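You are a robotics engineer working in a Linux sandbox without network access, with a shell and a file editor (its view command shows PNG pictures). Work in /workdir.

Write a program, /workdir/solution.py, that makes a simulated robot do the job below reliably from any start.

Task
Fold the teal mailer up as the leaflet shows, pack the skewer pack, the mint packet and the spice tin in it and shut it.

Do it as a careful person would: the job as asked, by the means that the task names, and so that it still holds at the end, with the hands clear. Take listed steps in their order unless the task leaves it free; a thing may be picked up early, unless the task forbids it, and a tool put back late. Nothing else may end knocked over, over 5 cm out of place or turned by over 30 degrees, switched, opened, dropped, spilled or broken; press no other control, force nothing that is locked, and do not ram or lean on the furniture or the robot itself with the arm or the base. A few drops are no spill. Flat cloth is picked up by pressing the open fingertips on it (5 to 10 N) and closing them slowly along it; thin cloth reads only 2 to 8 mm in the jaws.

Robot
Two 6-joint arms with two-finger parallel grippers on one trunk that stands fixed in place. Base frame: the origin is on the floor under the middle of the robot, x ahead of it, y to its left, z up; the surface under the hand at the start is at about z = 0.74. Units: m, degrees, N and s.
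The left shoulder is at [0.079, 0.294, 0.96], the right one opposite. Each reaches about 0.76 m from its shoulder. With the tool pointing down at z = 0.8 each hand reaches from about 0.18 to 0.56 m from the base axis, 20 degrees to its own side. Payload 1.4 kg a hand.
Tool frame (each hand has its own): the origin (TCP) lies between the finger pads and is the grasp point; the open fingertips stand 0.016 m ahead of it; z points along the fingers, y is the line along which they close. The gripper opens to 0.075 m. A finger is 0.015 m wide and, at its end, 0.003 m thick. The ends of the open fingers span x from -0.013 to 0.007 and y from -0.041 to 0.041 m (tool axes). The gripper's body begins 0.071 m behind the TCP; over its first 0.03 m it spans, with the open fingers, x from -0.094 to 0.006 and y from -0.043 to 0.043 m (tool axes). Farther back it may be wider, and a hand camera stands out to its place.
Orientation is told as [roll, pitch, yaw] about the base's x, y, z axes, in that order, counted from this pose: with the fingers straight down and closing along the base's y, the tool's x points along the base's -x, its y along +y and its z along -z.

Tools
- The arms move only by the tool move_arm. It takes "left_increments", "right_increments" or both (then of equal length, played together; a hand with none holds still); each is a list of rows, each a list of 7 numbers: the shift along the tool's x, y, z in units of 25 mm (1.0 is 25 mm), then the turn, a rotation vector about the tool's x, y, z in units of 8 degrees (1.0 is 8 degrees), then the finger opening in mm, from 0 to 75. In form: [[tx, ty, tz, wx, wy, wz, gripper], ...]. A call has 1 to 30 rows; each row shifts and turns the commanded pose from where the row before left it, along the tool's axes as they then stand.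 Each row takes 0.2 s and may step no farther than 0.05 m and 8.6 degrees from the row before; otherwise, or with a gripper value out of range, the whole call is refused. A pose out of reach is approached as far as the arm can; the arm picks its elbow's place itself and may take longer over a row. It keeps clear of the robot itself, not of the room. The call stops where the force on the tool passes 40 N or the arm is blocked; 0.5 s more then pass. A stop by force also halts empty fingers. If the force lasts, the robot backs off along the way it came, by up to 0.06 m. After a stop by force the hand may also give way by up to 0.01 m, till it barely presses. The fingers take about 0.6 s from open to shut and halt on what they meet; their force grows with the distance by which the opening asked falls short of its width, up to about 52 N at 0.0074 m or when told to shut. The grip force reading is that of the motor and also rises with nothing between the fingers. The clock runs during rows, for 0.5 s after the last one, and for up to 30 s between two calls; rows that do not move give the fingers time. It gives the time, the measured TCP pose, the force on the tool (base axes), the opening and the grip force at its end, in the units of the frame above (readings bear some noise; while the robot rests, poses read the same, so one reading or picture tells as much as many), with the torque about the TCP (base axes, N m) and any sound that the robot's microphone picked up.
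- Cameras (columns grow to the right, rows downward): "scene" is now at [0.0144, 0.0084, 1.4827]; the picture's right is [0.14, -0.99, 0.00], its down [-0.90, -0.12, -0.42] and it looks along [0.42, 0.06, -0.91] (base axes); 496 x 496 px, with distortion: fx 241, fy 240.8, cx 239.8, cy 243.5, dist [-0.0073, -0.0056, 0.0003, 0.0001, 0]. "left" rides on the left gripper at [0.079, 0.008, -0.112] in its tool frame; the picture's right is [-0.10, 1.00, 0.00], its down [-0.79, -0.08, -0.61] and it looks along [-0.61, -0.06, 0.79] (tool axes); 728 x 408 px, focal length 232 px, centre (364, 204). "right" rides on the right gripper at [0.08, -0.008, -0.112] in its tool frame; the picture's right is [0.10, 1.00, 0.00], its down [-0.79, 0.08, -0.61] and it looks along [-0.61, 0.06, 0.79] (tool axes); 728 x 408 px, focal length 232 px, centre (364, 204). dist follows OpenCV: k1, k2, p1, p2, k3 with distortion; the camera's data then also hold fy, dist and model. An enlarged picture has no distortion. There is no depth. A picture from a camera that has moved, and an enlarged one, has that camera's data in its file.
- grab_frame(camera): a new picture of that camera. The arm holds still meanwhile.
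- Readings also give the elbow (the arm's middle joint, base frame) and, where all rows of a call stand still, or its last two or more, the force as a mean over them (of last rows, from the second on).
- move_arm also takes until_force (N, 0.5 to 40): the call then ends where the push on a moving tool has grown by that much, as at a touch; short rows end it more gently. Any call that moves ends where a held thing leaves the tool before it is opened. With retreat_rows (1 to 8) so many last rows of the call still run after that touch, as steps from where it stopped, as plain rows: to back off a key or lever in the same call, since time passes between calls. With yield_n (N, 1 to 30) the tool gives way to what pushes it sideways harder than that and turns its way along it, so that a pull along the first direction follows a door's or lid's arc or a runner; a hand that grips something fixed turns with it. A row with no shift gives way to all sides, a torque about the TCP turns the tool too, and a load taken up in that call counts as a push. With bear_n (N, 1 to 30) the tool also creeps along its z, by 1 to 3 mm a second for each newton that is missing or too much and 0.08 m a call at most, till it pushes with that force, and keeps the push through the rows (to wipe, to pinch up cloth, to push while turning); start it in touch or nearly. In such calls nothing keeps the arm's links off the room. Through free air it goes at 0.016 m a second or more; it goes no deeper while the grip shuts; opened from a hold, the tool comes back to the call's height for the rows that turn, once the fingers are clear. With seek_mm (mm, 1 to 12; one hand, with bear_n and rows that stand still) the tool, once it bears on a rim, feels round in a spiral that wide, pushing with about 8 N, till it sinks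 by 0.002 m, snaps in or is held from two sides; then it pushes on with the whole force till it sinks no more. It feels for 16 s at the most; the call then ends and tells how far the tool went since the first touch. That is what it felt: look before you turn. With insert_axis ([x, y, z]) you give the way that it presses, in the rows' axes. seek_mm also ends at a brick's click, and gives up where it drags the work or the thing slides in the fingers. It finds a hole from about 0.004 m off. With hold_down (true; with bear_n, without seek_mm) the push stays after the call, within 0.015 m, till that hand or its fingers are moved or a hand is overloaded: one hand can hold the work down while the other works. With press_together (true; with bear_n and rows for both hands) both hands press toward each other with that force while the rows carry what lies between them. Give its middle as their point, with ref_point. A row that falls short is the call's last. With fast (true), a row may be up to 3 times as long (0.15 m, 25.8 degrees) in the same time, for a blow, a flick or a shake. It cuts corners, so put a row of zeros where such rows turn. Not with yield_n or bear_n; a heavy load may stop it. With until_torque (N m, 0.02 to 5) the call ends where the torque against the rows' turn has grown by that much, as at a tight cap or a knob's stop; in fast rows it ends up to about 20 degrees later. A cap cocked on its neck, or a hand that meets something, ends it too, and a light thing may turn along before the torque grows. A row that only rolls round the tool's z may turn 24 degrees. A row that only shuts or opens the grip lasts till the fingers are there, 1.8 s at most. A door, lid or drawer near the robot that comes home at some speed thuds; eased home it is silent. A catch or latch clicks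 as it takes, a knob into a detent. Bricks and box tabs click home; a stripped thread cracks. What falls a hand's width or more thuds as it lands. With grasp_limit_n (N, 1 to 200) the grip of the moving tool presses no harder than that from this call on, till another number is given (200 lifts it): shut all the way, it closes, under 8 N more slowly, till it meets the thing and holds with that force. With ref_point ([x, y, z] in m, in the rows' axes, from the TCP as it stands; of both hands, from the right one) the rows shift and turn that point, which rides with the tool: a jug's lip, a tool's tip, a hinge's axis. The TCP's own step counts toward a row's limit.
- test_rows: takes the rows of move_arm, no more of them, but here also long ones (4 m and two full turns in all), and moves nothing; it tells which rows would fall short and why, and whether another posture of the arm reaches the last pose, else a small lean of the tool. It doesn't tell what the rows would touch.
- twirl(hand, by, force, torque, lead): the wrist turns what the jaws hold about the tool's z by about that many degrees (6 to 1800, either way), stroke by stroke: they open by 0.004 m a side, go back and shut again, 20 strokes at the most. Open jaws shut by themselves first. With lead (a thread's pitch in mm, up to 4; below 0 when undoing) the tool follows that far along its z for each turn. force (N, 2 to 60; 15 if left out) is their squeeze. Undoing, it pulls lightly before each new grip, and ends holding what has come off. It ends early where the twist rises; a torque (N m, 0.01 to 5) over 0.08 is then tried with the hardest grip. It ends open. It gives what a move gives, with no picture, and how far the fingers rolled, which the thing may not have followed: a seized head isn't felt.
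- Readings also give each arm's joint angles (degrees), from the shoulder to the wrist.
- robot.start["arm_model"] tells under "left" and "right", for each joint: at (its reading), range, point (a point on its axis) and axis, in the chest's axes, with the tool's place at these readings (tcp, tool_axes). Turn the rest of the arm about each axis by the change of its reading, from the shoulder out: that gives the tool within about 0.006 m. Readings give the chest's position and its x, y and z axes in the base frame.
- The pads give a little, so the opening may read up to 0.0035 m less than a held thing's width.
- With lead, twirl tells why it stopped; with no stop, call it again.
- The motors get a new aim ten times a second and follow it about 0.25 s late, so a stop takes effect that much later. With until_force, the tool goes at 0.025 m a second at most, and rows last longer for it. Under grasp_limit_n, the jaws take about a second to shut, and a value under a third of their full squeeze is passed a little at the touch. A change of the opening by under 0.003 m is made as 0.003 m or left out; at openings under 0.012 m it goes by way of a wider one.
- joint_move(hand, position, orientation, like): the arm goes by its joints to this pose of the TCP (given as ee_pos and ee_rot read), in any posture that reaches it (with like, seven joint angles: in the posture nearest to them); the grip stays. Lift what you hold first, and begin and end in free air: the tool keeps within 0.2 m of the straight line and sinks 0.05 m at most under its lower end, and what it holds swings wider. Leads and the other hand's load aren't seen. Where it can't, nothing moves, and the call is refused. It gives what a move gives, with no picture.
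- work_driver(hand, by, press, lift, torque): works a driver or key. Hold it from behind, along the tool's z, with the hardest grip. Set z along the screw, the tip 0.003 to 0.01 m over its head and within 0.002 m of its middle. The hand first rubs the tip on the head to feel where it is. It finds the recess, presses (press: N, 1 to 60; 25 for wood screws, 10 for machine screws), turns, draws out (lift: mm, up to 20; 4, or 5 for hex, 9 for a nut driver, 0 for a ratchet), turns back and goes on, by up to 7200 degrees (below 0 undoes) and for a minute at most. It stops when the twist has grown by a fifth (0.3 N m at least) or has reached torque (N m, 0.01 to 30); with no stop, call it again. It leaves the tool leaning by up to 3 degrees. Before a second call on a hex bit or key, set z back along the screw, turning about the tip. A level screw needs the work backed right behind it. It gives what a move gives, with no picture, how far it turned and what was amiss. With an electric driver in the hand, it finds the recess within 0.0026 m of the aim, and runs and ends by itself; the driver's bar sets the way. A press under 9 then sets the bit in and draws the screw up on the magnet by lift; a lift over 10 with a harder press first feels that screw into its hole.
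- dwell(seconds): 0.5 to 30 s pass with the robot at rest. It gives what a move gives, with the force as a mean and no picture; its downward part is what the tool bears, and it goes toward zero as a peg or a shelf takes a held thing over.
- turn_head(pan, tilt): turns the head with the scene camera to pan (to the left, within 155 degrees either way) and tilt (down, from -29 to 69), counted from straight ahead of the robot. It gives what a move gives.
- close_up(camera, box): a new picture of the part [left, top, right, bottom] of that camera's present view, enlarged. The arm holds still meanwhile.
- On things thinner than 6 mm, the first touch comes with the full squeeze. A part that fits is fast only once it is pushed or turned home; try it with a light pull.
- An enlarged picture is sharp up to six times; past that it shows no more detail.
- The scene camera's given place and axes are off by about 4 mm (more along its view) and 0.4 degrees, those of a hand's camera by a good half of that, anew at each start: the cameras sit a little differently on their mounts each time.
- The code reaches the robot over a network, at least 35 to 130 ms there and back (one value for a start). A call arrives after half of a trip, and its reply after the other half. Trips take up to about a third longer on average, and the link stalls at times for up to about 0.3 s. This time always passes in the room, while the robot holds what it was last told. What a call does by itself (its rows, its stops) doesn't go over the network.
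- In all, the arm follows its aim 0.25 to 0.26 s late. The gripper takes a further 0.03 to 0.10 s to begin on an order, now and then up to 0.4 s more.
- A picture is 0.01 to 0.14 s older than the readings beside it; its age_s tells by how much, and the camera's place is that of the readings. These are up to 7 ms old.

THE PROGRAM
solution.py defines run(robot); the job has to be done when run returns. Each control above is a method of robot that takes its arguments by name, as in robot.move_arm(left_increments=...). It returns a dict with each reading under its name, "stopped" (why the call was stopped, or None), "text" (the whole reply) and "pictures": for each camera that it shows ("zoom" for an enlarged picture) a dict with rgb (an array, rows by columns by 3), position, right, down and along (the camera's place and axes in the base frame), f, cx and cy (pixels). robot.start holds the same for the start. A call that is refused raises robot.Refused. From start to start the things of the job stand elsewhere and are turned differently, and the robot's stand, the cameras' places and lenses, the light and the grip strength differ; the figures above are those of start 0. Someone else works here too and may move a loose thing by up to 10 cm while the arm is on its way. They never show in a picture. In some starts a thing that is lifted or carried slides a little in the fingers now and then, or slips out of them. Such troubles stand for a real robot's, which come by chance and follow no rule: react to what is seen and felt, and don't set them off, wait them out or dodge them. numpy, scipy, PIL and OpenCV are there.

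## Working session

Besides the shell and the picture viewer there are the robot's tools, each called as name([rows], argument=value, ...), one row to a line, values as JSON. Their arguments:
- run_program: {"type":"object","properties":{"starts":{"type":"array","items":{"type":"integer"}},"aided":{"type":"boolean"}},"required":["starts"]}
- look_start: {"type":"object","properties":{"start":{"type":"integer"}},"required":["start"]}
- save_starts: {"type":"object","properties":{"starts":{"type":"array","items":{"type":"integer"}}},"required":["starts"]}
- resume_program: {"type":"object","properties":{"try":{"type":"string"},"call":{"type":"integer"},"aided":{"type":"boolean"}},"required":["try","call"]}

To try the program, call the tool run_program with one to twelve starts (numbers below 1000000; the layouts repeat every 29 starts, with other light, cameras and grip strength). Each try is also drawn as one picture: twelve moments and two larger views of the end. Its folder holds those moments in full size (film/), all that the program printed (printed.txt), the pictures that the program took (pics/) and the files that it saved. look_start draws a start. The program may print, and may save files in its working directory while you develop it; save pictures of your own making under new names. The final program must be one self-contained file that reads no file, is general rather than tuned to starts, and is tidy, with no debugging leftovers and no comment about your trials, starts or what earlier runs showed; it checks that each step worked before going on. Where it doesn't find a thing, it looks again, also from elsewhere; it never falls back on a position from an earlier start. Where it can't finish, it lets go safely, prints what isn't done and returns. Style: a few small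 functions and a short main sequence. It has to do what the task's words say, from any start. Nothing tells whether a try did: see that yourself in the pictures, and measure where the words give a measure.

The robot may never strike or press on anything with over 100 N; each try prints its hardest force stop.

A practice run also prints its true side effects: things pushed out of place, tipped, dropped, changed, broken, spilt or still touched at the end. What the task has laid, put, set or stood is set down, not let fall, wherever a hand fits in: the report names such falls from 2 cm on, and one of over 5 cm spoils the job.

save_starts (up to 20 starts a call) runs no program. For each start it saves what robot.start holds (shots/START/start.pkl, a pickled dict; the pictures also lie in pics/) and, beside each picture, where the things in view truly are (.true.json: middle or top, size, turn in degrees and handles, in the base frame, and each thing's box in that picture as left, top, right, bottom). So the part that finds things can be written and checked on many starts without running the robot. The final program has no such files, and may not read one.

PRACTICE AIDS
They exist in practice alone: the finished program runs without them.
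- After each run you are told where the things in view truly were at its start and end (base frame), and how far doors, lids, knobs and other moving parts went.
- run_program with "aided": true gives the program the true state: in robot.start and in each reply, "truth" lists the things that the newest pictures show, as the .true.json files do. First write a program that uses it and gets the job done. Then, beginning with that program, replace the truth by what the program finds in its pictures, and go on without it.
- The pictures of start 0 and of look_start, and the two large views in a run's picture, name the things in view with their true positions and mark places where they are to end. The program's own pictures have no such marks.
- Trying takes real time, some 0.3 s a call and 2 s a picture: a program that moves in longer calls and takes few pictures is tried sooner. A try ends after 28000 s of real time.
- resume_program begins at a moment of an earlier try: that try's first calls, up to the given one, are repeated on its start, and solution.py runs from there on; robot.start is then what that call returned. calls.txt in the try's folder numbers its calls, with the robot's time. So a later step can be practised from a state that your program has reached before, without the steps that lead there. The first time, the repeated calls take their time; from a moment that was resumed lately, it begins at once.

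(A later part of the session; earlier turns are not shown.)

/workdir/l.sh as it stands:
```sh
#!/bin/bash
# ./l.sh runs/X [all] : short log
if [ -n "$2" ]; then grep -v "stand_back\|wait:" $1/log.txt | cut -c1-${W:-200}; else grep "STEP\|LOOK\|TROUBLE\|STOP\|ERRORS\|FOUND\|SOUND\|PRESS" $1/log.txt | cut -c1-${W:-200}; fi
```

run_program(starts=[5,18,19,20,12,1,2,9], aided=true)

```text
start 5: the program ran to its end; ended at 1556 s after 974 calls; force stops 2, the hardest at 40 N; side effects: none; picture: runs/097_start5/film.png
truly, at the start (base frame, m): teal mailer middle [0.432, -0.043, 0.741], turned -80.0 degrees; skewer pack middle [0.382, -0.407, 0.748], turned 131.0 degrees; teal mailer inside top [0.436, -0.042, 0.743], turned -80.0 degrees; mint packet middle [0.415, 0.325, 0.748], turned 6.0 degrees; spice tin middle [0.584, 0.208, 0.748], turned -37.0 degrees; teal mailer front wall middle [0.337, -0.06, 0.741], turned to 0.0 degrees (shut 90.0, open 0.0); teal mailer right front ear middle [0.36, -0.185, 0.741], turned to -0.0 degrees (shut 90.0, open 0.0); teal mailer left front ear middle [0.315, 0.066, 0.741], turned to -0.0 degrees (shut 90.0, open 0.0); teal mailer right outer wall middle [0.457, -0.179, 0.741], turned to 0.0 degrees (shut 90.0, open 0.0); teal mailer left inner wall middle [0.393, 0.17, 0.741], turned to 0.0 degrees (shut 90.0, open 0.0); teal mailer left wall top middle [0.4, 0.132, 0.741], turned to 0.0 degrees (shut 90.0, open 0.0); teal mailer left outer wall middle [0.407, 0.094, 0.741], turned to 0.0 degrees (shut 90.0, open 0.0); teal mailer right wall top middle [0.464, -0.218, 0.741], turned to 0.0 degrees (shut 90.0, open 0.0); teal mailer right inner wall middle [0.47, -0.255, 0.741], turned to 0.0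 degrees (shut 90.0, open 0.0); teal mailer right back ear middle [0.549, -0.151, 0.741], turned to 0.0 degrees (shut 90.0, open 0.0); teal mailer back wall middle [0.527, -0.025, 0.741], turned to -0.0 degrees (shut 90.0, open 0.0)
truly, at the end (base frame, m): teal mailer middle [0.428, 0.0, 0.741], turned -91.0 degrees; skewer pack middle [0.427, -0.001, 0.751], turned -100.0 degrees; teal mailer inside top [0.432, 0.0, 0.743], turned -91.0 degrees; spice tin middle [0.424, 0.003, 0.783], turned -82.0 degrees
truly, parts that move: teal mailer front wall turns from 90 (shut) to 0 (open) degrees: 0 at the start, 0 to 137.8 on the way, 89.3 at the end; teal mailer right front ear turns from 90 (shut) to 0 (open) degrees: -0 at the start, -4.4 to 157.1 on the way, 89.5 at the end; teal mailer left front ear turns from 90 (shut) to 0 (open) degrees: -0 at the start, -4.4 to 158 on the way, 89.6 at the end; teal mailer right outer wall turns from 90 (shut) to 0 (open) degrees: 0 at the start, 0 to 90.4 on the way, 89.6 at the end; teal mailer left inner wall turns from 90 (shut) to 0 (open) degrees: 0 at the start, -0.1 to 116.8 on the way, 100.6 at the end; teal mailer left wall top turns from 90 (shut) to 0 (open) degrees: 0 at the start, 0 to 79.9 on the way, 78.7 at the end; teal mailer left outer wall turns from 90 (shut) to 0 (open) degrees: 0 at the start, 0 to 91.2 on the way, 89.7 at the end; teal mailer right wall top turns from 90 (shut) to 0 (open) degrees: 0 at the start, -0.1 to 99.5 on the way, 92.8 at the end
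the arm stopped: stopped in row 2 (left hand): the arm was blocked (hand on something outside); the commanded pose is now the measured one
the front wall does not stand
the arm stopped: stopped in row 2 (left hand): the arm was blocked (hand on something outside); the commanded pose is now the measured one
the front wall does not stand
the arm stopped: stopped in row 2 (left hand): the arm was blocked (hand on something outside); the commanded pose is now the measured one
the front wall does not stand
the arm stopped: stopped in row 2 (left hand): the arm was blocked (hand on something outside); the commanded pose is now the measured one
the front wall does not stand
The mailer is folded, packed and shut.

start 18: the program ran to its end; ended at 1609 s after 1066 calls; force stops 2, the hardest at 40 N; side effects: kit sticks on the floor; picture: runs/097_start18/film.png
truly, at the start (base frame, m): teal mailer middle [0.5, 0.148, 0.741], turned 125.0 degrees; skewer pack middle [0.452, -0.221, 0.748], turned 52.0 degrees; teal mailer inside top [0.496, 0.146, 0.743], turned 125.0 degrees; mint packet middle [0.634, 0.36, 0.748], turned 46.0 degrees; spice tin middle [0.283, 0.408, 0.748], turned 171.0 degrees; teal mailer tuck flap middle [0.267, -0.016, 0.741], turned to -0.0 degrees (shut 90.0, open 0.0); teal mailer lid middle [0.342, 0.037, 0.741], turned to -0.0 degrees (shut 90.0, open 0.0); teal mailer right lid wing middle [0.274, 0.134, 0.741], turned to 0.0 degrees (shut 90.0, open 0.0); teal mailer right inner wall middle [0.375, 0.325, 0.741], turned to 0.0 degrees (shut 90.0, open 0.0); teal mailer left lid wing middle [0.411, -0.06, 0.741], turned to 0.0 degrees (shut 90.0, open 0.0); teal mailer right back ear middle [0.348, 0.197, 0.741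], turned to 0.0 degrees (shut 90.0, open 0.0); teal mailer right wall top middle [0.397, 0.294, 0.741], turned to 0.0 degrees (shut 90.0, open 0.0); teal mailer back wall middle [0.42, 0.092, 0.741], turned to -0.0 degrees (shut 90.0, open 0.0); teal mailer right outer wall middle [0.42, 0.262, 0.741], turned to 0.0 degrees (shut 90.0, open 0.0); teal mailer left back ear middle [0.495, -0.011, 0.741], turned to 0.0 degrees (shut 90.0, open 0.0); teal mailer right front ear middle [0.504, 0.308, 0.741], turned to -0.0 degrees (shut 90.0, open 0.0)
truly, at the end (base frame, m): teal mailer middle [0.411, -0.407, 0.741], turned 75.0 degrees; skewer pack middle [-0.179, -0.984, 0.008], turned -95.0 degrees; teal mailer inside top [0.407, -0.406, 0.743], turned 75.0 degrees; teal mailer left lid wing middle [0.388, -0.497, 0.831], turned to 89.0 degrees (shut 90.0, open 0.0); teal mailer left back ear middle [0.352, -0.495, 0.776], turned to 89.6 degrees (shut 90.0, open 0.0); teal mailer left wall top middle [0.384, -0.504, 0.813], turned to 76.7 degrees (shut 90.0, open 0.0); teal mailer left outer wall middle [0.383, -0.507, 0.777], turned to 89.7 degrees (shut 90.0, open 0.0); teal mailer lid middle [0.396, -0.403, 0.851], turned to 50.5 degrees (shut 90.0, open 0.0); teal mailer left inner wall middle [0.385, -0.5, 0.779], turned to 102.5 degrees (shut 90.0, open 0.0); teal mailer back wall middle [0.351, -0.391, 0.777], turned to 89.7 degrees (shut 90.0, open 0.0); teal mailer left front ear middle [0.417, -0.513, 0.776], turned to 89.6 degrees (shut 90.0, open 0.0); teal mailer tuck flap middle [0.47, -0.424, 0.884], turned to 49.1 degrees (shut 90.0, open 0.0); teal mailer right lid wing middle [0.437, -0.318, 0.831], turned to 88.4 degrees (shut 90.0, open 0.0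); teal mailer front wall middle [0.47, -0.424, 0.777], turned to 89.6 degrees (shut 90.0, open 0.0); teal mailer right back ear middle [0.405, -0.302, 0.776], turned to 89.6 degrees (shut 90.0, open 0.0); teal mailer right wall top middle [0.437, -0.311, 0.813], turned to 75.3 degrees (shut 90.0, open 0.0)
truly, parts that move: teal mailer tuck flap turns from 90 (shut) to 0 (open) degrees: -0 at the start, -0.2 to 141.3 on the way, 49.1 at the end; teal mailer lid turns from 90 (shut) to 0 (open) degrees: -0 at the start, -7.4 to 83 on the way, 50.5 at the end; teal mailer right lid wing turns from 90 (shut) to 0 (open) degrees: 0 at the start, 0 to 153.5 on the way, 88.4 at the end; teal mailer right inner wall turns from 90 (shut) to 0 (open) degrees: 0 at the start, 0 to 138.2 on the way, 103.9 at the end; teal mailer left lid wing turns from 90 (shut) to 0 (open) degrees: 0 at the start, 0 to 155 on the way, 89 at the end; teal mailer right back ear turns from 90 (shut) to 0 (open) degrees: 0 at the start, -15 to 155.2 on the way, 89.6 at the end; teal mailer right wall top turns from 90 (shut) to 0 (open) degrees: 0 at the start, -0.1 to 80.4 on the way, 75.3 at the end; teal mailer back wall turns from 90 (shut) to 0 (open) degrees: -0 at the start, -0.1 to 143.2 on the way, 89.7 at the end
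a side wall does not stand
the lid is not shut
the mailer is not to be made out
the mailer is not to be made out
the mailer is not to be made out
the mailer is not to be made out
a pose is out of reach
the mailer is not to be made out
a pose is out of reach
Not done: shut the lid

start 19: the program ran to its end; ended at 1511 s after 1024 calls; force stops 0; side effects: none; picture: runs/097_start19/film.png
truly, at the start (base frame, m): teal mailer middle [0.341, 0.009, 0.741], turned -105.0 degrees; skewer pack middle [0.365, -0.492, 0.748], turned -23.0 degrees; teal mailer inside top [0.345, 0.008, 0.743], turned -105.0 degrees; mint packet middle [0.313, 0.397, 0.748], turned 26.0 degrees; spice tin middle [0.238, 0.261, 0.748], turned 14.0 degrees; teal mailer right outer wall middle [0.306, -0.126, 0.741], turned to 0.0 degrees (shut 90.0, open 0.0); teal mailer right wall top middle [0.296, -0.163, 0.741], turned to 0.0 degrees (shut 90.0, open 0.0); teal mailer right inner wall middle [0.286, -0.2, 0.741], turned to 0.0 degrees (shut 90.0, open 0.0); teal mailer right back ear middle [0.401, -0.139, 0.741], turned to 0.0 degrees (shut 90.0, open 0.0); teal mailer right front ear middle [0.216, -0.091, 0.741], turned to -0.0 degrees (shut 90.0, open 0.0); teal mailer left front ear middle [0.281, 0.156, 0.741], turned to -0.0 degrees (shut 90.0, open 0.0); teal mailer left outer wall middle [0.376, 0.143, 0.741], turned to 0.0 degrees (shut 90.0, open 0.0); teal mailer left wall top middle [0.386, 0.181, 0.741], turned to 0.0 degrees (shut 90.0, open 0.0); teal mailer left inner wall middle [0.396, 0.218, 0.741], turned to 0.0 degrees (shut 90.0, open 0.0); teal mailer back wall middle [0.435, -0.016, 0.741], turned to -0.0 degrees (shut 90.0,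 open 0.0); teal mailer front wall middle [0.247, 0.033, 0.741], turned to 0.0 degrees (shut 90.0, open 0.0)
truly, at the end (base frame, m): teal mailer middle [0.431, 0.072, 0.741], turned -93.0 degrees; skewer pack middle [0.446, 0.071, 0.751], turned 81.0 degrees; teal mailer inside top [0.435, 0.072, 0.743], turned -93.0 degrees; linen caddy middle [0.405, 0.785, 0.76], turned -90.0 degrees
truly, parts that move: teal mailer right outer wall turns from 90 (shut) to 0 (open) degrees: 0 at the start, 0 to 90.4 on the way, 89.6 at the end; teal mailer right wall top turns from 90 (shut) to 0 (open) degrees: 0 at the start, -0.1 to 99.7 on the way, 90.8 at the end; teal mailer right inner wall turns from 90 (shut) to 0 (open) degrees: 0 at the start, -0.1 to 110 on the way, 88.6 at the end; teal mailer right back ear turns from 90 (shut) to 0 (open) degrees: 0 at the start, -16.1 to 155.7 on the way, 89.6 at the end; teal mailer right front ear turns from 90 (shut) to 0 (open) degrees: -0 at the start, -13.5 to 157.8 on the way, 89.6 at the end; teal mailer left front ear turns from 90 (shut) to 0 (open) degrees: -0 at the start, -13.5 to 155.6 on the way, 89.6 at the end; teal mailer left outer wall turns from 90 (shut) to 0 (open) degrees: 0 at the start, -0.4 to 90.7 on the way, 89.7 at the end; teal mailer left wall top turns from 90 (shut) to 0 (open) degrees: 0 at the start, 0 to 92.2 on the way, 83.6 at the end
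the skewer pack does not lie in the middle
the lid is not shut
the fingers missed the front wall
the lid is not shut
the fingers missed the front wall
a pose is out of reach
the fingers missed the front wall
a pose is out of reach
the fingers missed the front wall
a pose is out of reach
Not done: shut the lid

start 20: the program ran to its end; ended at 1677 s after 1096 calls; force stops 0; side effects: kit box lid is still touched; picture: runs/097_start20/film.png
truly, at the start (base frame, m): teal mailer middle [0.445, 0.09, 0.741], turned 33.0 degrees; skewer pack middle [0.363, -0.249, 0.748], turned -176.0 degrees; teal mailer inside top [0.442, 0.094, 0.743], turned 33.0 degrees; mint packet middle [0.613, 0.369, 0.748], turned -121.0 degrees; spice tin middle [0.453, 0.491, 0.748], turned -149.0 degrees; teal mailer left inner wall middle [0.262, -0.026, 0.741], turned to 0.0 degrees (shut 90.0, open 0.0); teal mailer left wall top middle [0.295, -0.005, 0.741], turned to 0.0 degrees (shut 90.0, open 0.0); teal mailer left outer wall middle [0.327, 0.015, 0.741], turned to 0.0 degrees (shut 90.0, open 0.0); teal mailer left front ear middle [0.388, -0.059, 0.741], turned to -0.0 degrees (shut 90.0, open 0.0); teal mailer left back ear middle [0.286, 0.102, 0.741], turned to 0.0 degrees (shut 90.0, open 0.0); teal mailer left lid wing middle [0.241, 0.189, 0.741], turned to 0.0 degrees (shut 90.0, open 0.0); teal mailer front wall middle [0.497, 0.009, 0.741], turned to 0.0 degrees (shut 90.0, open 0.0); teal mailer back wall middle [0.392, 0.172, 0.741], turned to -0.0 degrees (shut 90.0, open 0.0); teal mailer tuck flap middle [0.292, 0.33, 0.741], turned to -0.0 degrees (shut 90.0, open 0.0); teal mailer lid middle [0.341, 0.252, 0.741], turned to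 -0.0 degrees (shut 90.0, open 0.0); teal mailer right lid wing middle [0.441, 0.317, 0.741], turned to 0.0 degrees (shut 90.0, open 0.0)
truly, at the end (base frame, m): teal mailer middle [0.323, -0.378, 0.793], turned 112.0 degrees; skewer pack middle [0.301, -0.403, 0.762], turned 112.0 degrees; teal mailer inside top [0.32, -0.379, 0.791], turned 112.0 degrees; mint packet middle [0.304, -0.436, 0.777], turned -68.0 degrees; spice tin middle [0.294, -0.446, 0.787], turned -68.0 degrees; teal mailer tuck flap middle [0.2, -0.428, 0.908], turned to 62.3 degrees (shut 90.0, open 0.0); teal mailer left lid wing middle [0.267, -0.502, 0.842], turned to 86.8 degrees (shut 90.0, open 0.0); teal mailer lid middle [0.21, -0.424, 0.829], turned to 30.9 degrees (shut 90.0, open 0.0); teal mailer left wall top middle [0.304, -0.494, 0.83], turned to 78.1 degrees (shut 90.0, open 0.0); teal mailer right lid wing middle [0.197, -0.331, 0.842], turned to 93.0 degrees (shut 90.0, open 0.0); teal mailer left inner wall middle [0.33, -0.479, 0.813], turned to 101.2 degrees (shut 90.0, open 0.0); teal mailer left front ear middle [0.35, -0.475, 0.84], turned to 89.6 degrees (shut 90.0, open 0.0); teal mailer left outer wall middle [0.334, -0.485, 0.812], turned to 89.7 degrees (shut 90.0, open 0.0); teal mailer front wall middle [0.324, -0.377, 0.864], turned to 89.8 degrees (shut 90.0, open 0.0); teal mailer right wall top middle [0.228, -0.308, 0.83], turned to 90.1 degrees (shut 90.0, open 0.0); teal mailer back wall middle [0.265, -0.401, 0.759], turned to 89.4 degrees (shut 90.0, open 0.0)
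truly, parts that move: teal mailer left inner wall turns from 90 (shut) to 0 (open) degrees: 0 at the start, -0.1 to 111.7 on the way, 101.2 at the end; teal mailer left wall top turns from 90 (shut) to 0 (open) degrees: 0 at the start, 0 to 82.2 on the way, 78.1 at the end; teal mailer left outer wall turns from 90 (shut) to 0 (open) degrees: 0 at the start, -0.1 to 91.1 on the way, 89.7 at the end; teal mailer left front ear turns from 90 (shut) to 0 (open) degrees: -0 at the start, -5.3 to 153.7 on the way, 89.6 at the end; teal mailer left back ear turns from 90 (shut) to 0 (open) degrees: 0 at the start, -19.6 to 155.9 on the way, 89.6 at the end; teal mailer left lid wing turns from 90 (shut) to 0 (open) degrees: 0 at the start, 0 to 152.2 on the way, 86.8 at the end; teal mailer front wall turns from 90 (shut) to 0 (open) degrees: 0 at the start, -0.8 to 138.4 on the way, 89.8 at the end; teal mailer back wall turns from 90 (shut) to 0 (open) degrees: -0 at the start, -0.1 to 145 on the way, 89.4 at the end
the front edge has not risen
the front wall does not stand
the front edge has not risen
the front wall does not stand
the skewer pack does not lie in the middle
the mailer is not to be made out
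the mailer is not to be made out
a pose is out of reach
the mailer is not to be made out
a pose is out of reach
the mailer is not to be made out
a pose is out of reach
the mailer is not to be made out
a pose is out of reach
Not done: shut the lid

start 12: the program ran to its end; ended at 1174 s after 722 calls; force stops 0; side effects: none; picture: runs/097_start12/film.png
truly, at the start (base frame, m): teal mailer middle [0.276, 0.117, 0.741], turned -91.0 degrees; skewer pack middle [0.376, -0.327, 0.748], turned -115.0 degrees; teal mailer inside top [0.28, 0.117, 0.743], turned -91.0 degrees; mint packet middle [0.438, 0.386, 0.748], turned 128.0 degrees; spice tin middle [0.227, 0.463, 0.748], turned 122.0 degrees; teal mailer right outer wall middle [0.274, -0.022, 0.741], turned to 0.0 degrees (shut 90.0, open 0.0); teal mailer right front ear middle [0.178, -0.009, 0.741], turned to -0.0 degrees (shut 90.0, open 0.0); teal mailer right wall top middle [0.273, -0.061, 0.741], turned to 0.0 degrees (shut 90.0, open 0.0); teal mailer front wall middle [0.179, 0.119, 0.741], turned to 0.0 degrees (shut 90.0, open 0.0); teal mailer right back ear middle [0.37, -0.012, 0.741], turned to 0.0 degrees (shut 90.0, open 0.0); teal mailer back wall middle [0.373, 0.115, 0.741], turned to -0.0 degrees (shut 90.0, open 0.0); teal mailer right inner wall middle [0.273, -0.099, 0.741], turned to 0.0 degrees (shut 90.0, open 0.0); teal mailer left inner wall middle [0.28, 0.333, 0.741], turned to 0.0 degrees (shut 90.0, open 0.0); teal mailer left wall top middle [0.279, 0.295, 0.741], turned to 0.0 degrees (shut 90.0, open 0.0); teal mailer right lid wing middle [0.467, -0.005, 0.741], turned to 0.0 degrees (shut 90.0, open 0.0); teal mailer left outer wall middle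 [0.278, 0.256, 0.741], turned to 0.0 degrees (shut 90.0, open 0.0)
truly, at the end (base frame, m): teal mailer middle [0.438, 0.002, 0.741], turned -89.0 degrees; skewer pack middle [0.438, 0.005, 0.751], turned -97.0 degrees; teal mailer inside top [0.442, 0.003, 0.743], turned -89.0 degrees
truly, parts that move: teal mailer right outer wall turns from 90 (shut) to 0 (open) degrees: 0 at the start, 0 to 90.4 on the way, 89.6 at the end; teal mailer right front ear turns from 90 (shut) to 0 (open) degrees: -0 at the start, -7.3 to 158 on the way, 89.5 at the end; teal mailer right wall top turns from 90 (shut) to 0 (open) degrees: 0 at the start, -0.2 to 99.5 on the way, 92.8 at the end; teal mailer front wall turns from 90 (shut) to 0 (open) degrees: 0 at the start, 0 to 139.8 on the way, 89.3 at the end; teal mailer right back ear turns from 90 (shut) to 0 (open) degrees: 0 at the start, -16.3 to 157.5 on the way, 89.6 at the end; teal mailer back wall turns from 90 (shut) to 0 (open) degrees: -0 at the start, -0 to 143.5 on the way, 91.1 at the end; teal mailer right inner wall turns from 90 (shut) to 0 (open) degrees: 0 at the start, -0.3 to 112.3 on the way, 86.6 at the end; teal mailer left inner wall turns from 90 (shut) to 0 (open) degrees: 0 at the start, 0 to 110.7 on the way, 98.7 at the end
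The mailer is folded, packed and shut.

start 1: the program ran to its end; ended at 1205 s after 729 calls; force stops 0; side effects: none; picture: runs/097_start1/film.png
truly, at the start (base frame, m): teal mailer middle [0.425, -0.05, 0.741], turned -51.0 degrees; skewer pack middle [0.471, -0.347, 0.748], turned -76.0 degrees; teal mailer inside top [0.428, -0.048, 0.743], turned -51.0 degrees; mint packet middle [0.618, 0.282, 0.748], turned 119.0 degrees; spice tin middle [0.443, 0.344, 0.748], turned -146.0 degrees; teal mailer front wall middle [0.349, -0.111, 0.741], turned to 0.0 degrees (shut 90.0, open 0.0); teal mailer left inner wall middle [0.29, 0.119, 0.741], turned to 0.0 degrees (shut 90.0, open 0.0); teal mailer left front ear middle [0.271, -0.01, 0.741], turned to -0.0 degrees (shut 90.0, open 0.0); teal mailer left wall top middle [0.314, 0.089, 0.741], turned to 0.0 degrees (shut 90.0, open 0.0); teal mailer left back ear middle [0.42, 0.109, 0.741], turned to 0.0 degrees (shut 90.0, open 0.0); teal mailer left outer wall middle [0.338, 0.058, 0.741], turned to 0.0 degrees (shut 90.0, open 0.0); teal mailer right front ear middle [0.43, -0.21, 0.741], turned to -0.0 degrees (shut 90.0, open 0.0); teal mailer left lid wing middle [0.501, 0.163, 0.741], turned to 0.0 degrees (shut 90.0, open 0.0); teal mailer right outer wall middle [0.512, -0.159, 0.741], turned to 0.0 degrees (shut 90.0, open 0.0); teal mailer back wall middle [0.501, 0.011, 0.741], turned to -0.0 degrees (shut 90.0, open 0.0); teal mailer right wall top middle [0.536, -0.189, 0.741], turned to 0.0 degrees (shut 90.0, open 0.0)
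truly, at the end (base frame, m): teal mailer middle [0.419, -0.004, 0.741], turned -90.0 degrees; skewer pack middle [0.417, -0.003, 0.751], turned 81.0 degrees; teal mailer inside top [0.423, -0.004, 0.743], turned -90.0 degrees; mint packet middle [0.421, -0.004, 0.767], turned 99.0 degrees
truly, parts that move: teal mailer front wall turns from 90 (shut) to 0 (open) degrees: 0 at the start, -0.6 to 141.2 on the way, 89.3 at the end; teal mailer left inner wall turns from 90 (shut) to 0 (open) degrees: 0 at the start, 0 to 111.2 on the way, 98.4 at the end; teal mailer left front ear turns from 90 (shut) to 0 (open) degrees: -0 at the start, -10.2 to 154.6 on the way, 89.6 at the end; teal mailer left wall top turns from 90 (shut) to 0 (open) degrees: 0 at the start, -0.2 to 91.4 on the way, 80.9 at the end; teal mailer left back ear turns from 90 (shut) to 0 (open) degrees: 0 at the start, -19.6 to 156.1 on the way, 89.6 at the end; teal mailer left outer wall turns from 90 (shut) to 0 (open) degrees: 0 at the start, 0 to 90.8 on the way, 89.7 at the end; teal mailer right front ear turns from 90 (shut) to 0 (open) degrees: -0 at the start, -10.2 to 159.2 on the way, 89.5 at the end; teal mailer left lid wing turns from 90 (shut) to 0 (open) degrees: 0 at the start, -1.3 to 150.8 on the way, 89.5 at the end
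The mailer is folded, packed and shut.

start 2: the program ran to its end; ended at 1268 s after 796 calls; force stops 2, the hardest at 40 N; side effects: none; picture: runs/097_start2/film.png
truly, at the start (base frame, m): teal mailer middle [0.342, 0.116, 0.741], turned -82.0 degrees; skewer pack middle [0.456, -0.317, 0.748], turned -125.0 degrees; teal mailer inside top [0.346, 0.116, 0.743], turned -82.0 degrees; mint packet middle [0.419, 0.545, 0.748], turned 84.0 degrees; spice tin middle [0.465, 0.362, 0.748], turned 34.0 degrees; teal mailer right front ear middle [0.265, -0.024, 0.741], turned to -0.0 degrees (shut 90.0, open 0.0); teal mailer front wall middle [0.246, 0.102, 0.741], turned to 0.0 degrees (shut 90.0, open 0.0); teal mailer right outer wall middle [0.361, -0.022, 0.741], turned to 0.0 degrees (shut 90.0, open 0.0); teal mailer right wall top middle [0.367, -0.061, 0.741], turned to 0.0 degrees (shut 90.0, open 0.0); teal mailer left inner wall middle [0.312, 0.33, 0.741], turned to 0.0 degrees (shut 90.0, open 0.0); teal mailer left wall top middle [0.318, 0.292, 0.741], turned to 0.0 degrees (shut 90.0, open 0.0); teal mailer right inner wall middle [0.372, -0.099, 0.741], turned to 0.0 degrees (shut 90.0, open 0.0); teal mailer left outer wall middle [0.323, 0.253, 0.741], turned to 0.0 degrees (shut 90.0, open 0.0); teal mailer left front ear middle [0.23, 0.229, 0.741], turned to -0.0 degrees (shut 90.0, open 0.0); teal mailer right back ear middle [0.455, 0.002, 0.741], turned to 0.0 degrees (shut 90.0, open 0.0); teal mailer back wall middle [0.438, 0.129, 0.741], turned to -0.0 degrees (shut 90.0, open 0.0)
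truly, at the end (base frame, m): teal mailer middle [0.424, -0.001, 0.741], turned -91.0 degrees; skewer pack middle [0.421, -0.004, 0.751], turned -99.0 degrees; teal mailer inside top [0.428, -0.001, 0.743], turned -91.0 degrees
truly, parts that move: teal mailer right front ear turns from 90 (shut) to 0 (open) degrees: -0 at the start, -12.4 to 156.3 on the way, 89.5 at the end; teal mailer front wall turns from 90 (shut) to 0 (open) degrees: 0 at the start, 0 to 142.2 on the way, 89.3 at the end; teal mailer right outer wall turns from 90 (shut) to 0 (open) degrees: 0 at the start, 0 to 90.4 on the way, 89.6 at the end; teal mailer right wall top turns from 90 (shut) to 0 (open) degrees: 0 at the start, -0.1 to 99.4 on the way, 90.5 at the end; teal mailer left inner wall turns from 90 (shut) to 0 (open) degrees: 0 at the start, 0 to 115.1 on the way, 100.4 at the end; teal mailer left wall top turns from 90 (shut) to 0 (open) degrees: 0 at the start, 0 to 79.6 on the way, 78.9 at the end; teal mailer right inner wall turns from 90 (shut) to 0 (open) degrees: 0 at the start, -0.1 to 111.8 on the way, 88.9 at the end; teal mailer left outer wall turns from 90 (shut) to 0 (open) degrees: 0 at the start, -2.1 to 91 on the way, 89.7 at the end
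the fingers missed the mint packet
the mint packet is not in the mailer
The mailer is folded, packed and shut.

start 9: the program ran to its end; ended at 1444 s after 974 calls; force stops 0; side effects: none; picture: runs/097_start9/film.png
truly, at the start (base frame, m): teal mailer middle [0.476, 0.097, 0.741], turned -56.0 degrees; skewer pack middle [0.321, -0.259, 0.748], turned -145.0 degrees; teal mailer inside top [0.479, 0.099, 0.743], turned -56.0 degrees; mint packet middle [0.425, 0.354, 0.748], turned 98.0 degrees; spice tin middle [0.381, 0.456, 0.748], turned 173.0 degrees; teal mailer left inner wall middle [0.354, 0.275, 0.741], turned to 0.0 degrees (shut 90.0, open 0.0); teal mailer left wall top middle [0.376, 0.244, 0.741], turned to 0.0 degrees (shut 90.0, open 0.0); teal mailer left outer wall middle [0.398, 0.212, 0.741], turned to 0.0 degrees (shut 90.0, open 0.0); teal mailer left front ear middle [0.325, 0.148, 0.741], turned to -0.0 degrees (shut 90.0, open 0.0); teal mailer left back ear middle [0.483, 0.256, 0.741], turned to 0.0 degrees (shut 90.0, open 0.0); teal mailer front wall middle [0.396, 0.042, 0.741], turned to 0.0 degrees (shut 90.0, open 0.0); teal mailer right front ear middle [0.468, -0.063, 0.741], turned to 0.0 degrees (shut 90.0, open 0.0); teal mailer back wall middle [0.556, 0.151, 0.741], turned to 0.0 degrees (shut 90.0, open 0.0); teal mailer left lid wing middle [0.568, 0.303, 0.741], turned to 0.0 degrees (shut 90.0, open 0.0); teal mailer right outer wall middle [0.554, -0.018, 0.741], turned to 0.0 degrees (shut 90.0, open 0.0); teal mailer lid middle [0.635, 0.205, 0.741], turned to 0.0 degrees (shut 90.0, open 0.0)
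truly, at the end (base frame, m): teal mailer middle [0.39, 0.035, 0.741], turned -81.0 degrees; skewer pack middle [0.421, 0.032, 0.751], turned -84.0 degrees; teal mailer inside top [0.394, 0.036, 0.743], turned -81.0 degrees
truly, parts that move: teal mailer left inner wall turns from 90 (shut) to 0 (open) degrees: 0 at the start, 0 to 111.8 on the way, 97.6 at the end; teal mailer left wall top turns from 90 (shut) to 0 (open) degrees: 0 at the start, -0.1 to 91.5 on the way, 81.7 at the end; teal mailer left outer wall turns from 90 (shut) to 0 (open) degrees: 0 at the start, -0.1 to 90.9 on the way, 89.7 at the end; teal mailer left front ear turns from 90 (shut) to 0 (open) degrees: -0 at the start, -12 to 158.6 on the way, 89.6 at the end; teal mailer left back ear turns from 90 (shut) to 0 (open) degrees: 0 at the start, -18 to 156.4 on the way, 89.7 at the end; teal mailer front wall turns from 90 (shut) to 0 (open) degrees: 0 at the start, -0.1 to 142 on the way, 91 at the end; teal mailer right front ear turns from 90 (shut) to 0 (open) degrees: 0 at the start, -12 to 159.5 on the way, 89.6 at the end; teal mailer back wall turns from 90 (shut) to 0 (open) degrees: 0 at the start, -0.1 to 144.3 on the way, 90.5 at the end
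the lid is not shut
the fingers missed the front wall
the lid is not shut
the fingers missed the front wall
a pose is out of reach
the fingers missed the front wall
a pose is out of reach
the fingers missed the front wall
a pose is out of reach
Not done: shut the lid
```

```bash
cd /workdir
cat sl.sh; for s in 19 12; do echo == $s; t=$(grep -a "STEP 17 " runs/097_start$s/log.txt | cut -d' ' -f1); W=170 ./sl.sh runs/097_start$s $t $((t+85)) | sed 's/ sk[xyzwt]=[-0-9]*//g; s/ mi[xyzwt]=[-0-9]*//g; s/ sp[xyzwt]=[-0-9]*//g; s/lFE=.*rI=[0-9()]*//' | cut -c1-150; done
```

```text
#!/bin/bash
# ./sl.sh runs/X from_time to_time : compact log slice
./l.sh $1 all | awk -v a=$2 -v b=$3 '{t=$1+0; if(t>0)T=t; if(T>=a&&T<=b)print}' | grep -v "reach:263\|relax:\|retreat" | sed -E 's/^ +//; s/:[0-9]+<[a-zA-Z_]+:[0-9]+//; s/STOP stopped in (row [0-9]+) \([a-z]+ hand\): (.{22}).*/STOP \2/' | cut -c1-${W:-135}
== 19
1190 let_go L p1,137,230 e3,-1,6 w32 F2,-3,-4 |
1190 LOOK wing_angle [427.3  -0.4   2.2] d-4,-10,0 front=91 back=89 tuck=58 lFE=90 lBE=90 lW=88 lO=90 lT=90(85) lI=88(94) rFE=90 rBE=89 rW=91 rO=88 r
1190 STEP 17 shut the lid
1196 stand_by L p-43,211,141 e-3,-4,1 w0 F-7,-4,-2 R p-40,-217,144 e0,-2,4 w0 F6,-3,-1 |
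1196 LOOK shut_lid:1658 [427.3  -0.4   2.2] d-4,-10,0 front=91 back=89 tuck=58  | 
1200 hold_down L p-32,157,153 e-3,1,1 w40 F0,1,2 |
1201 reach L p-32,95,96 e-3,-1,4 w40 F1,2,3 |
1202 reach L p-27,96,92 e2,0,0 w40 F-6,0,3 |
1203 reach L p-29,96,93 e0,0,1 w40 F-2,-1,-4 |
1205 press L p-31,100,69 e-2,4,-10 w40 F2,0,12 |
1205 LOOK lead_tuck_in [427.3  -0.6   2.2] d-4,-11,0 front=91 back=89 tuck=58 lFE=90 lBE=90 lW=88 lO=90 lT=90(85) lI=88(94) rFE=90 rBE=89 rW=91 rO=88 
1210 lead_tuck_in R p39,-10,266 e2,5,-4 w60 F-6,-9,-4 |
1211 reach R p55,-13,237 e-2,2,-3 w60 F0,1,4 | tuck=62
1212 reach R p58,-12,239 e1,3,-1 w60 F6,10,1 |
1213 reach R p57,-15,240 e0,0,0 w60 F8,10,2 |
1215 follow R p32,-16,192 e3,-1,2 w60 F-8,-8,0 | lid=10 tuck=105
1217 follow R p32,-16,160 e4,-1,-1 w54 F-13,-10,-1 | lid=6 tuck=127
1218 insist R p32,-16,161 e3,-1,-1 w54 F-9,-6,0 |
1219 insist R p31,-16,161 e2,-1,-1 w54 F-9,-9,-1 |
1221 follow R p28,-14,157 e11,1,0 w35 F12,11,3 | lid=10 tuck=139
1222 ease L p-31,99,71 e-2,3,-7 w40 F0,1,4 |
1224 let_up L p-29,184,153 e0,-3,0 w40 F0,-1,-3 | tuck=141
1226 follow R p14,-16,151 e16,-1,11 w33 F10,8,4 | lid=16 x=425 y=8
1227 follow R p-4,-15,139 e11,0,16 w33 F7,6,4 | lid=30 tuck=139
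1230 follow R p-21,-15,118 e6,0,14 w34 F5,6,4 | lid=49 tuck=136
1232 follow R p-31,-16,98 e3,-1,7 w39 F0,0,7 | lid=63 tuck=127
1233 shut_lid:1663 R p-42,-12,93 e7,-4,5 w46 F-2,-7,3 | lid=66 tuck=113 x=421 y=11
1234 shut_lid:1663 R p-47,-10,90 e9,-2,15 w60 F1,0,11 | lid=64 tuck=106
1236 shut_lid:1663 R p-44,-9,92 e17,-1,31 w65 F0,0,18 q58,32,103,22,117,-35 sent58,37,106,20,111,-32 | lid=59 tuck=108
1236 shut_lid:1663 R p-45,-9,91 e16,-1,34 w65 F-2,-1,23 q58,32,104,21,117,-35 sent58,38,107,21,109,-32 |
1237 shut_lid:1663 R p-46,-10,88 e14,-2,31 w65 F-2,-2,27 q58,32,104,21,117,-35 sent58,40,108,22,107,-31 |
1249 ease R p-43,-10,93 e18,-2,36 w66 F-1,0,16 q58,32,104,21,118,-35 sent58,36,106,19,113,-33 |
1250 lift R p-54,-8,158 e7,0,10 w66 F1,-2,-2 | lid=35 tuck=89 x=411
1254 stand_by L p-40,216,141 e0,1,1 w0 F8,4,0 R p-39,-219,139 e1,-4,-1 w0 F0,0,4 | tuck=84 x=420 y=-15 yaw=10 
1258 reach R p-22,-193,78 e-2,-3,-2 w75 F-8,3,1 |
1259 reach R p-19,-191,80 e1,-1,0 w75 F-7,0,2 |
1260 reach R p-18,-189,81 e2,1,1 w75 F-8,1,2 |
1261 reach R p-21,-189,81 e-1,1,1 w75 F-6,1,1 |
1265 stand_by L p-41,215,141 e-1,0,1 w0 F6,3,-1 R p-40,-215,143 e0,0,3 w0 F-1,2,-5 |
1269 LOOK check_lid:1682 [415.5 -24.9  10.5] d-4,-10,0 front=91 back=91 lid=34 tuck=74(84) lFE=90 lBE=90 lW=88 lO=90 lT=90(85) lI=88(94) rFE=90 rBE=89
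TROUBLE the lid is not shut check_lid:1683
1273 in_place L p-173,567,222 e-6,-6,3 w14 F0,-2,-4 |
1275 ease L p-171,567,261 e-6,-6,2 w14 F-1,-1,-4 |
== 12
1094 let_go L p6,137,232 e3,-1,10 w32 F6,-2,-3 |
1094 LOOK wing_angle [434.7  -4.2   1.8] d-5,-6,0 front=90 back=88 lid=3(-0) tuck=63 lFE=90 lBE=90 lW=89 lO=89 lT=91(81) lI=90(99) rFE=90 rBE=90 rW=8
1094 STEP 17 shut the lid
1100 stand_by L p-40,213,139 e0,-2,-1 w0 F-8,-3,-2 R p-43,-215,145 e-3,0,5 w0 F6,-3,-1 |
1100 LOOK shut_lid:1658 [434.8  -4.3   1.8] d-5,-6,0 front=90 back=88 lid=4(-0) tuck=63 
1103 hold_down L p-31,157,149 e-2,1,-3 w40 F1,2,2 |
1105 reach L p-34,96,92 e-5,-1,-1 w40 F2,1,3 | front=90
1106 reach L p-26,96,93 e3,0,1 w40 F-7,1,3 |
1107 reach L p-27,96,96 e2,0,4 w40 F7,-1,-4 |
1108 reach L p-30,97,92 e-1,0,0 w40 F-7,-1,2 |
1110 press L p-29,98,73 e0,2,-5 w40 F2,0,14 |
1110 LOOK lead_tuck_in [434.9  -4.2   1.8] d-5,-6,0 front=91 back=87 lid=4(-0) tuck=63 lFE=90 lBE=90 lW=89 lO=90 lT=91(81) lI=89(99) rFE=90 rBE=90 rW=
1115 lead_tuck_in R p44,-11,268 e0,4,1 w60 F-6,-8,-5 |
1116 reach R p61,-15,238 e-3,0,1 w60 F0,1,3 |
1117 reach R p64,-13,239 e1,2,2 w60 F-9,-8,-4 |
1118 reach R p63,-16,236 e-1,-1,-1 w60 F0,1,3 |
1120 follow R p40,-17,193 e1,-2,-1 w60 F-8,-8,0 | lid=9 tuck=106
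1122 follow R p47,-17,175 e10,-2,11 w54 F-3,-2,5 | lid=7 tuck=125
1122 insist R p38,-16,159 e1,-1,-6 w54 F-5,-4,3 | tuck=130 x=441
1123 insist R p36,-16,158 e-1,-1,-7 w54 F-1,1,2 |
1125 follow R p33,-15,159 e7,0,-1 w34 F13,8,4 | lid=9 tuck=137
1126 ease L p-29,97,76 e0,0,-2 w40 F1,0,3 |
1128 let_up L p-26,185,152 e3,-1,-1 w40 F0,-1,-4 |
1130 follow R p20,-15,154 e14,0,9 w34 F10,8,4 | lid=16 x=439
1132 follow R p3,-15,142 e11,0,13 w34 F8,6,3 | lid=29 tuck=135
1134 follow R p-16,-15,125 e6,0,15 w34 F5,6,4 | lid=46 tuck=131
1136 follow R p-28,-14,106 e2,1,10 w37 F2,2,5 | lid=59 tuck=123
1138 shut_lid:1663 R p-39,-14,95 e4,-6,2 w49 F-4,-8,2 | lid=66 tuck=105
1139 shut_lid:1663 R p-45,-12,82 e6,-4,2 w60 F3,-2,6 | lid=73 tuck=102
1140 shut_lid:1663 R p-50,-11,65 e6,-3,-1 w66 F3,-1,6 | lid=84 tuck=95
1141 shut_lid:1663 R p-54,-11,54 e3,-3,-8 w67 F3,1,6 | lid=91 tuck=89
1142 shut_lid:1663 R p-54,-12,53 e2,-4,-10 w67 F2,2,12 |
1154 ease R p-52,-12,55 e4,-4,-8 w66 F-2,-4,1 |
1155 lift R p-51,-8,161 e5,0,8 w66 F0,-1,-2 |
1159 stand_by L p-35,216,144 e5,1,4 w0 F7,3,1 R p-36,-219,139 e4,-4,-1 w0 F0,0,3 |
1163 reach R p-25,-191,77 e-5,-1,-3 w75 F-7,1,1 |
1164 reach R p-18,-190,81 e2,0,1 w75 F-7,2,3 |
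1165 reach R p-17,-189,83 e3,1,3 w75 F8,-5,-2 |
1166 reach R p-20,-189,82 e0,1,2 w75 F1,-1,2 |
1170 stand_by L p-36,216,144 e4,1,4 w0 F7,3,-1 R p-41,-216,142 e-1,-1,2 w0 F-1,0,-5 |
1174 LOOK check_lid:1682 [436.1  -2.4   1.2] d-2,-4,0 front=90 back=89 lid=94(91) tuck=90 lFE=90 lBE=90 lW=89 lO=90 lT=90(81) lI=89(99) rFE=90 rBE=90 
```

```bash
cd /workdir; ls runs | tail -20; wc -c src/*
```

```text
090_start23
090_start26
090_start27
090_start28
090_start5
090_start9
091_start20
092_start20
093_start20
094_start20
095_start20
096_start20
097_start1
097_start12
097_start18
097_start19
097_start2
097_start20
097_start5
097_start9
 3673 src/1_geometry.py
12604 src/2_arms.py
 7217 src/3_mailer.py
13123 src/4_vision.py
 5575 src/5_job.py
 9334 src/6_prepare.py
16240 src/7_fold.py
 9856 src/8_pack.py
 2683 src/9_run.py
80305 total
```

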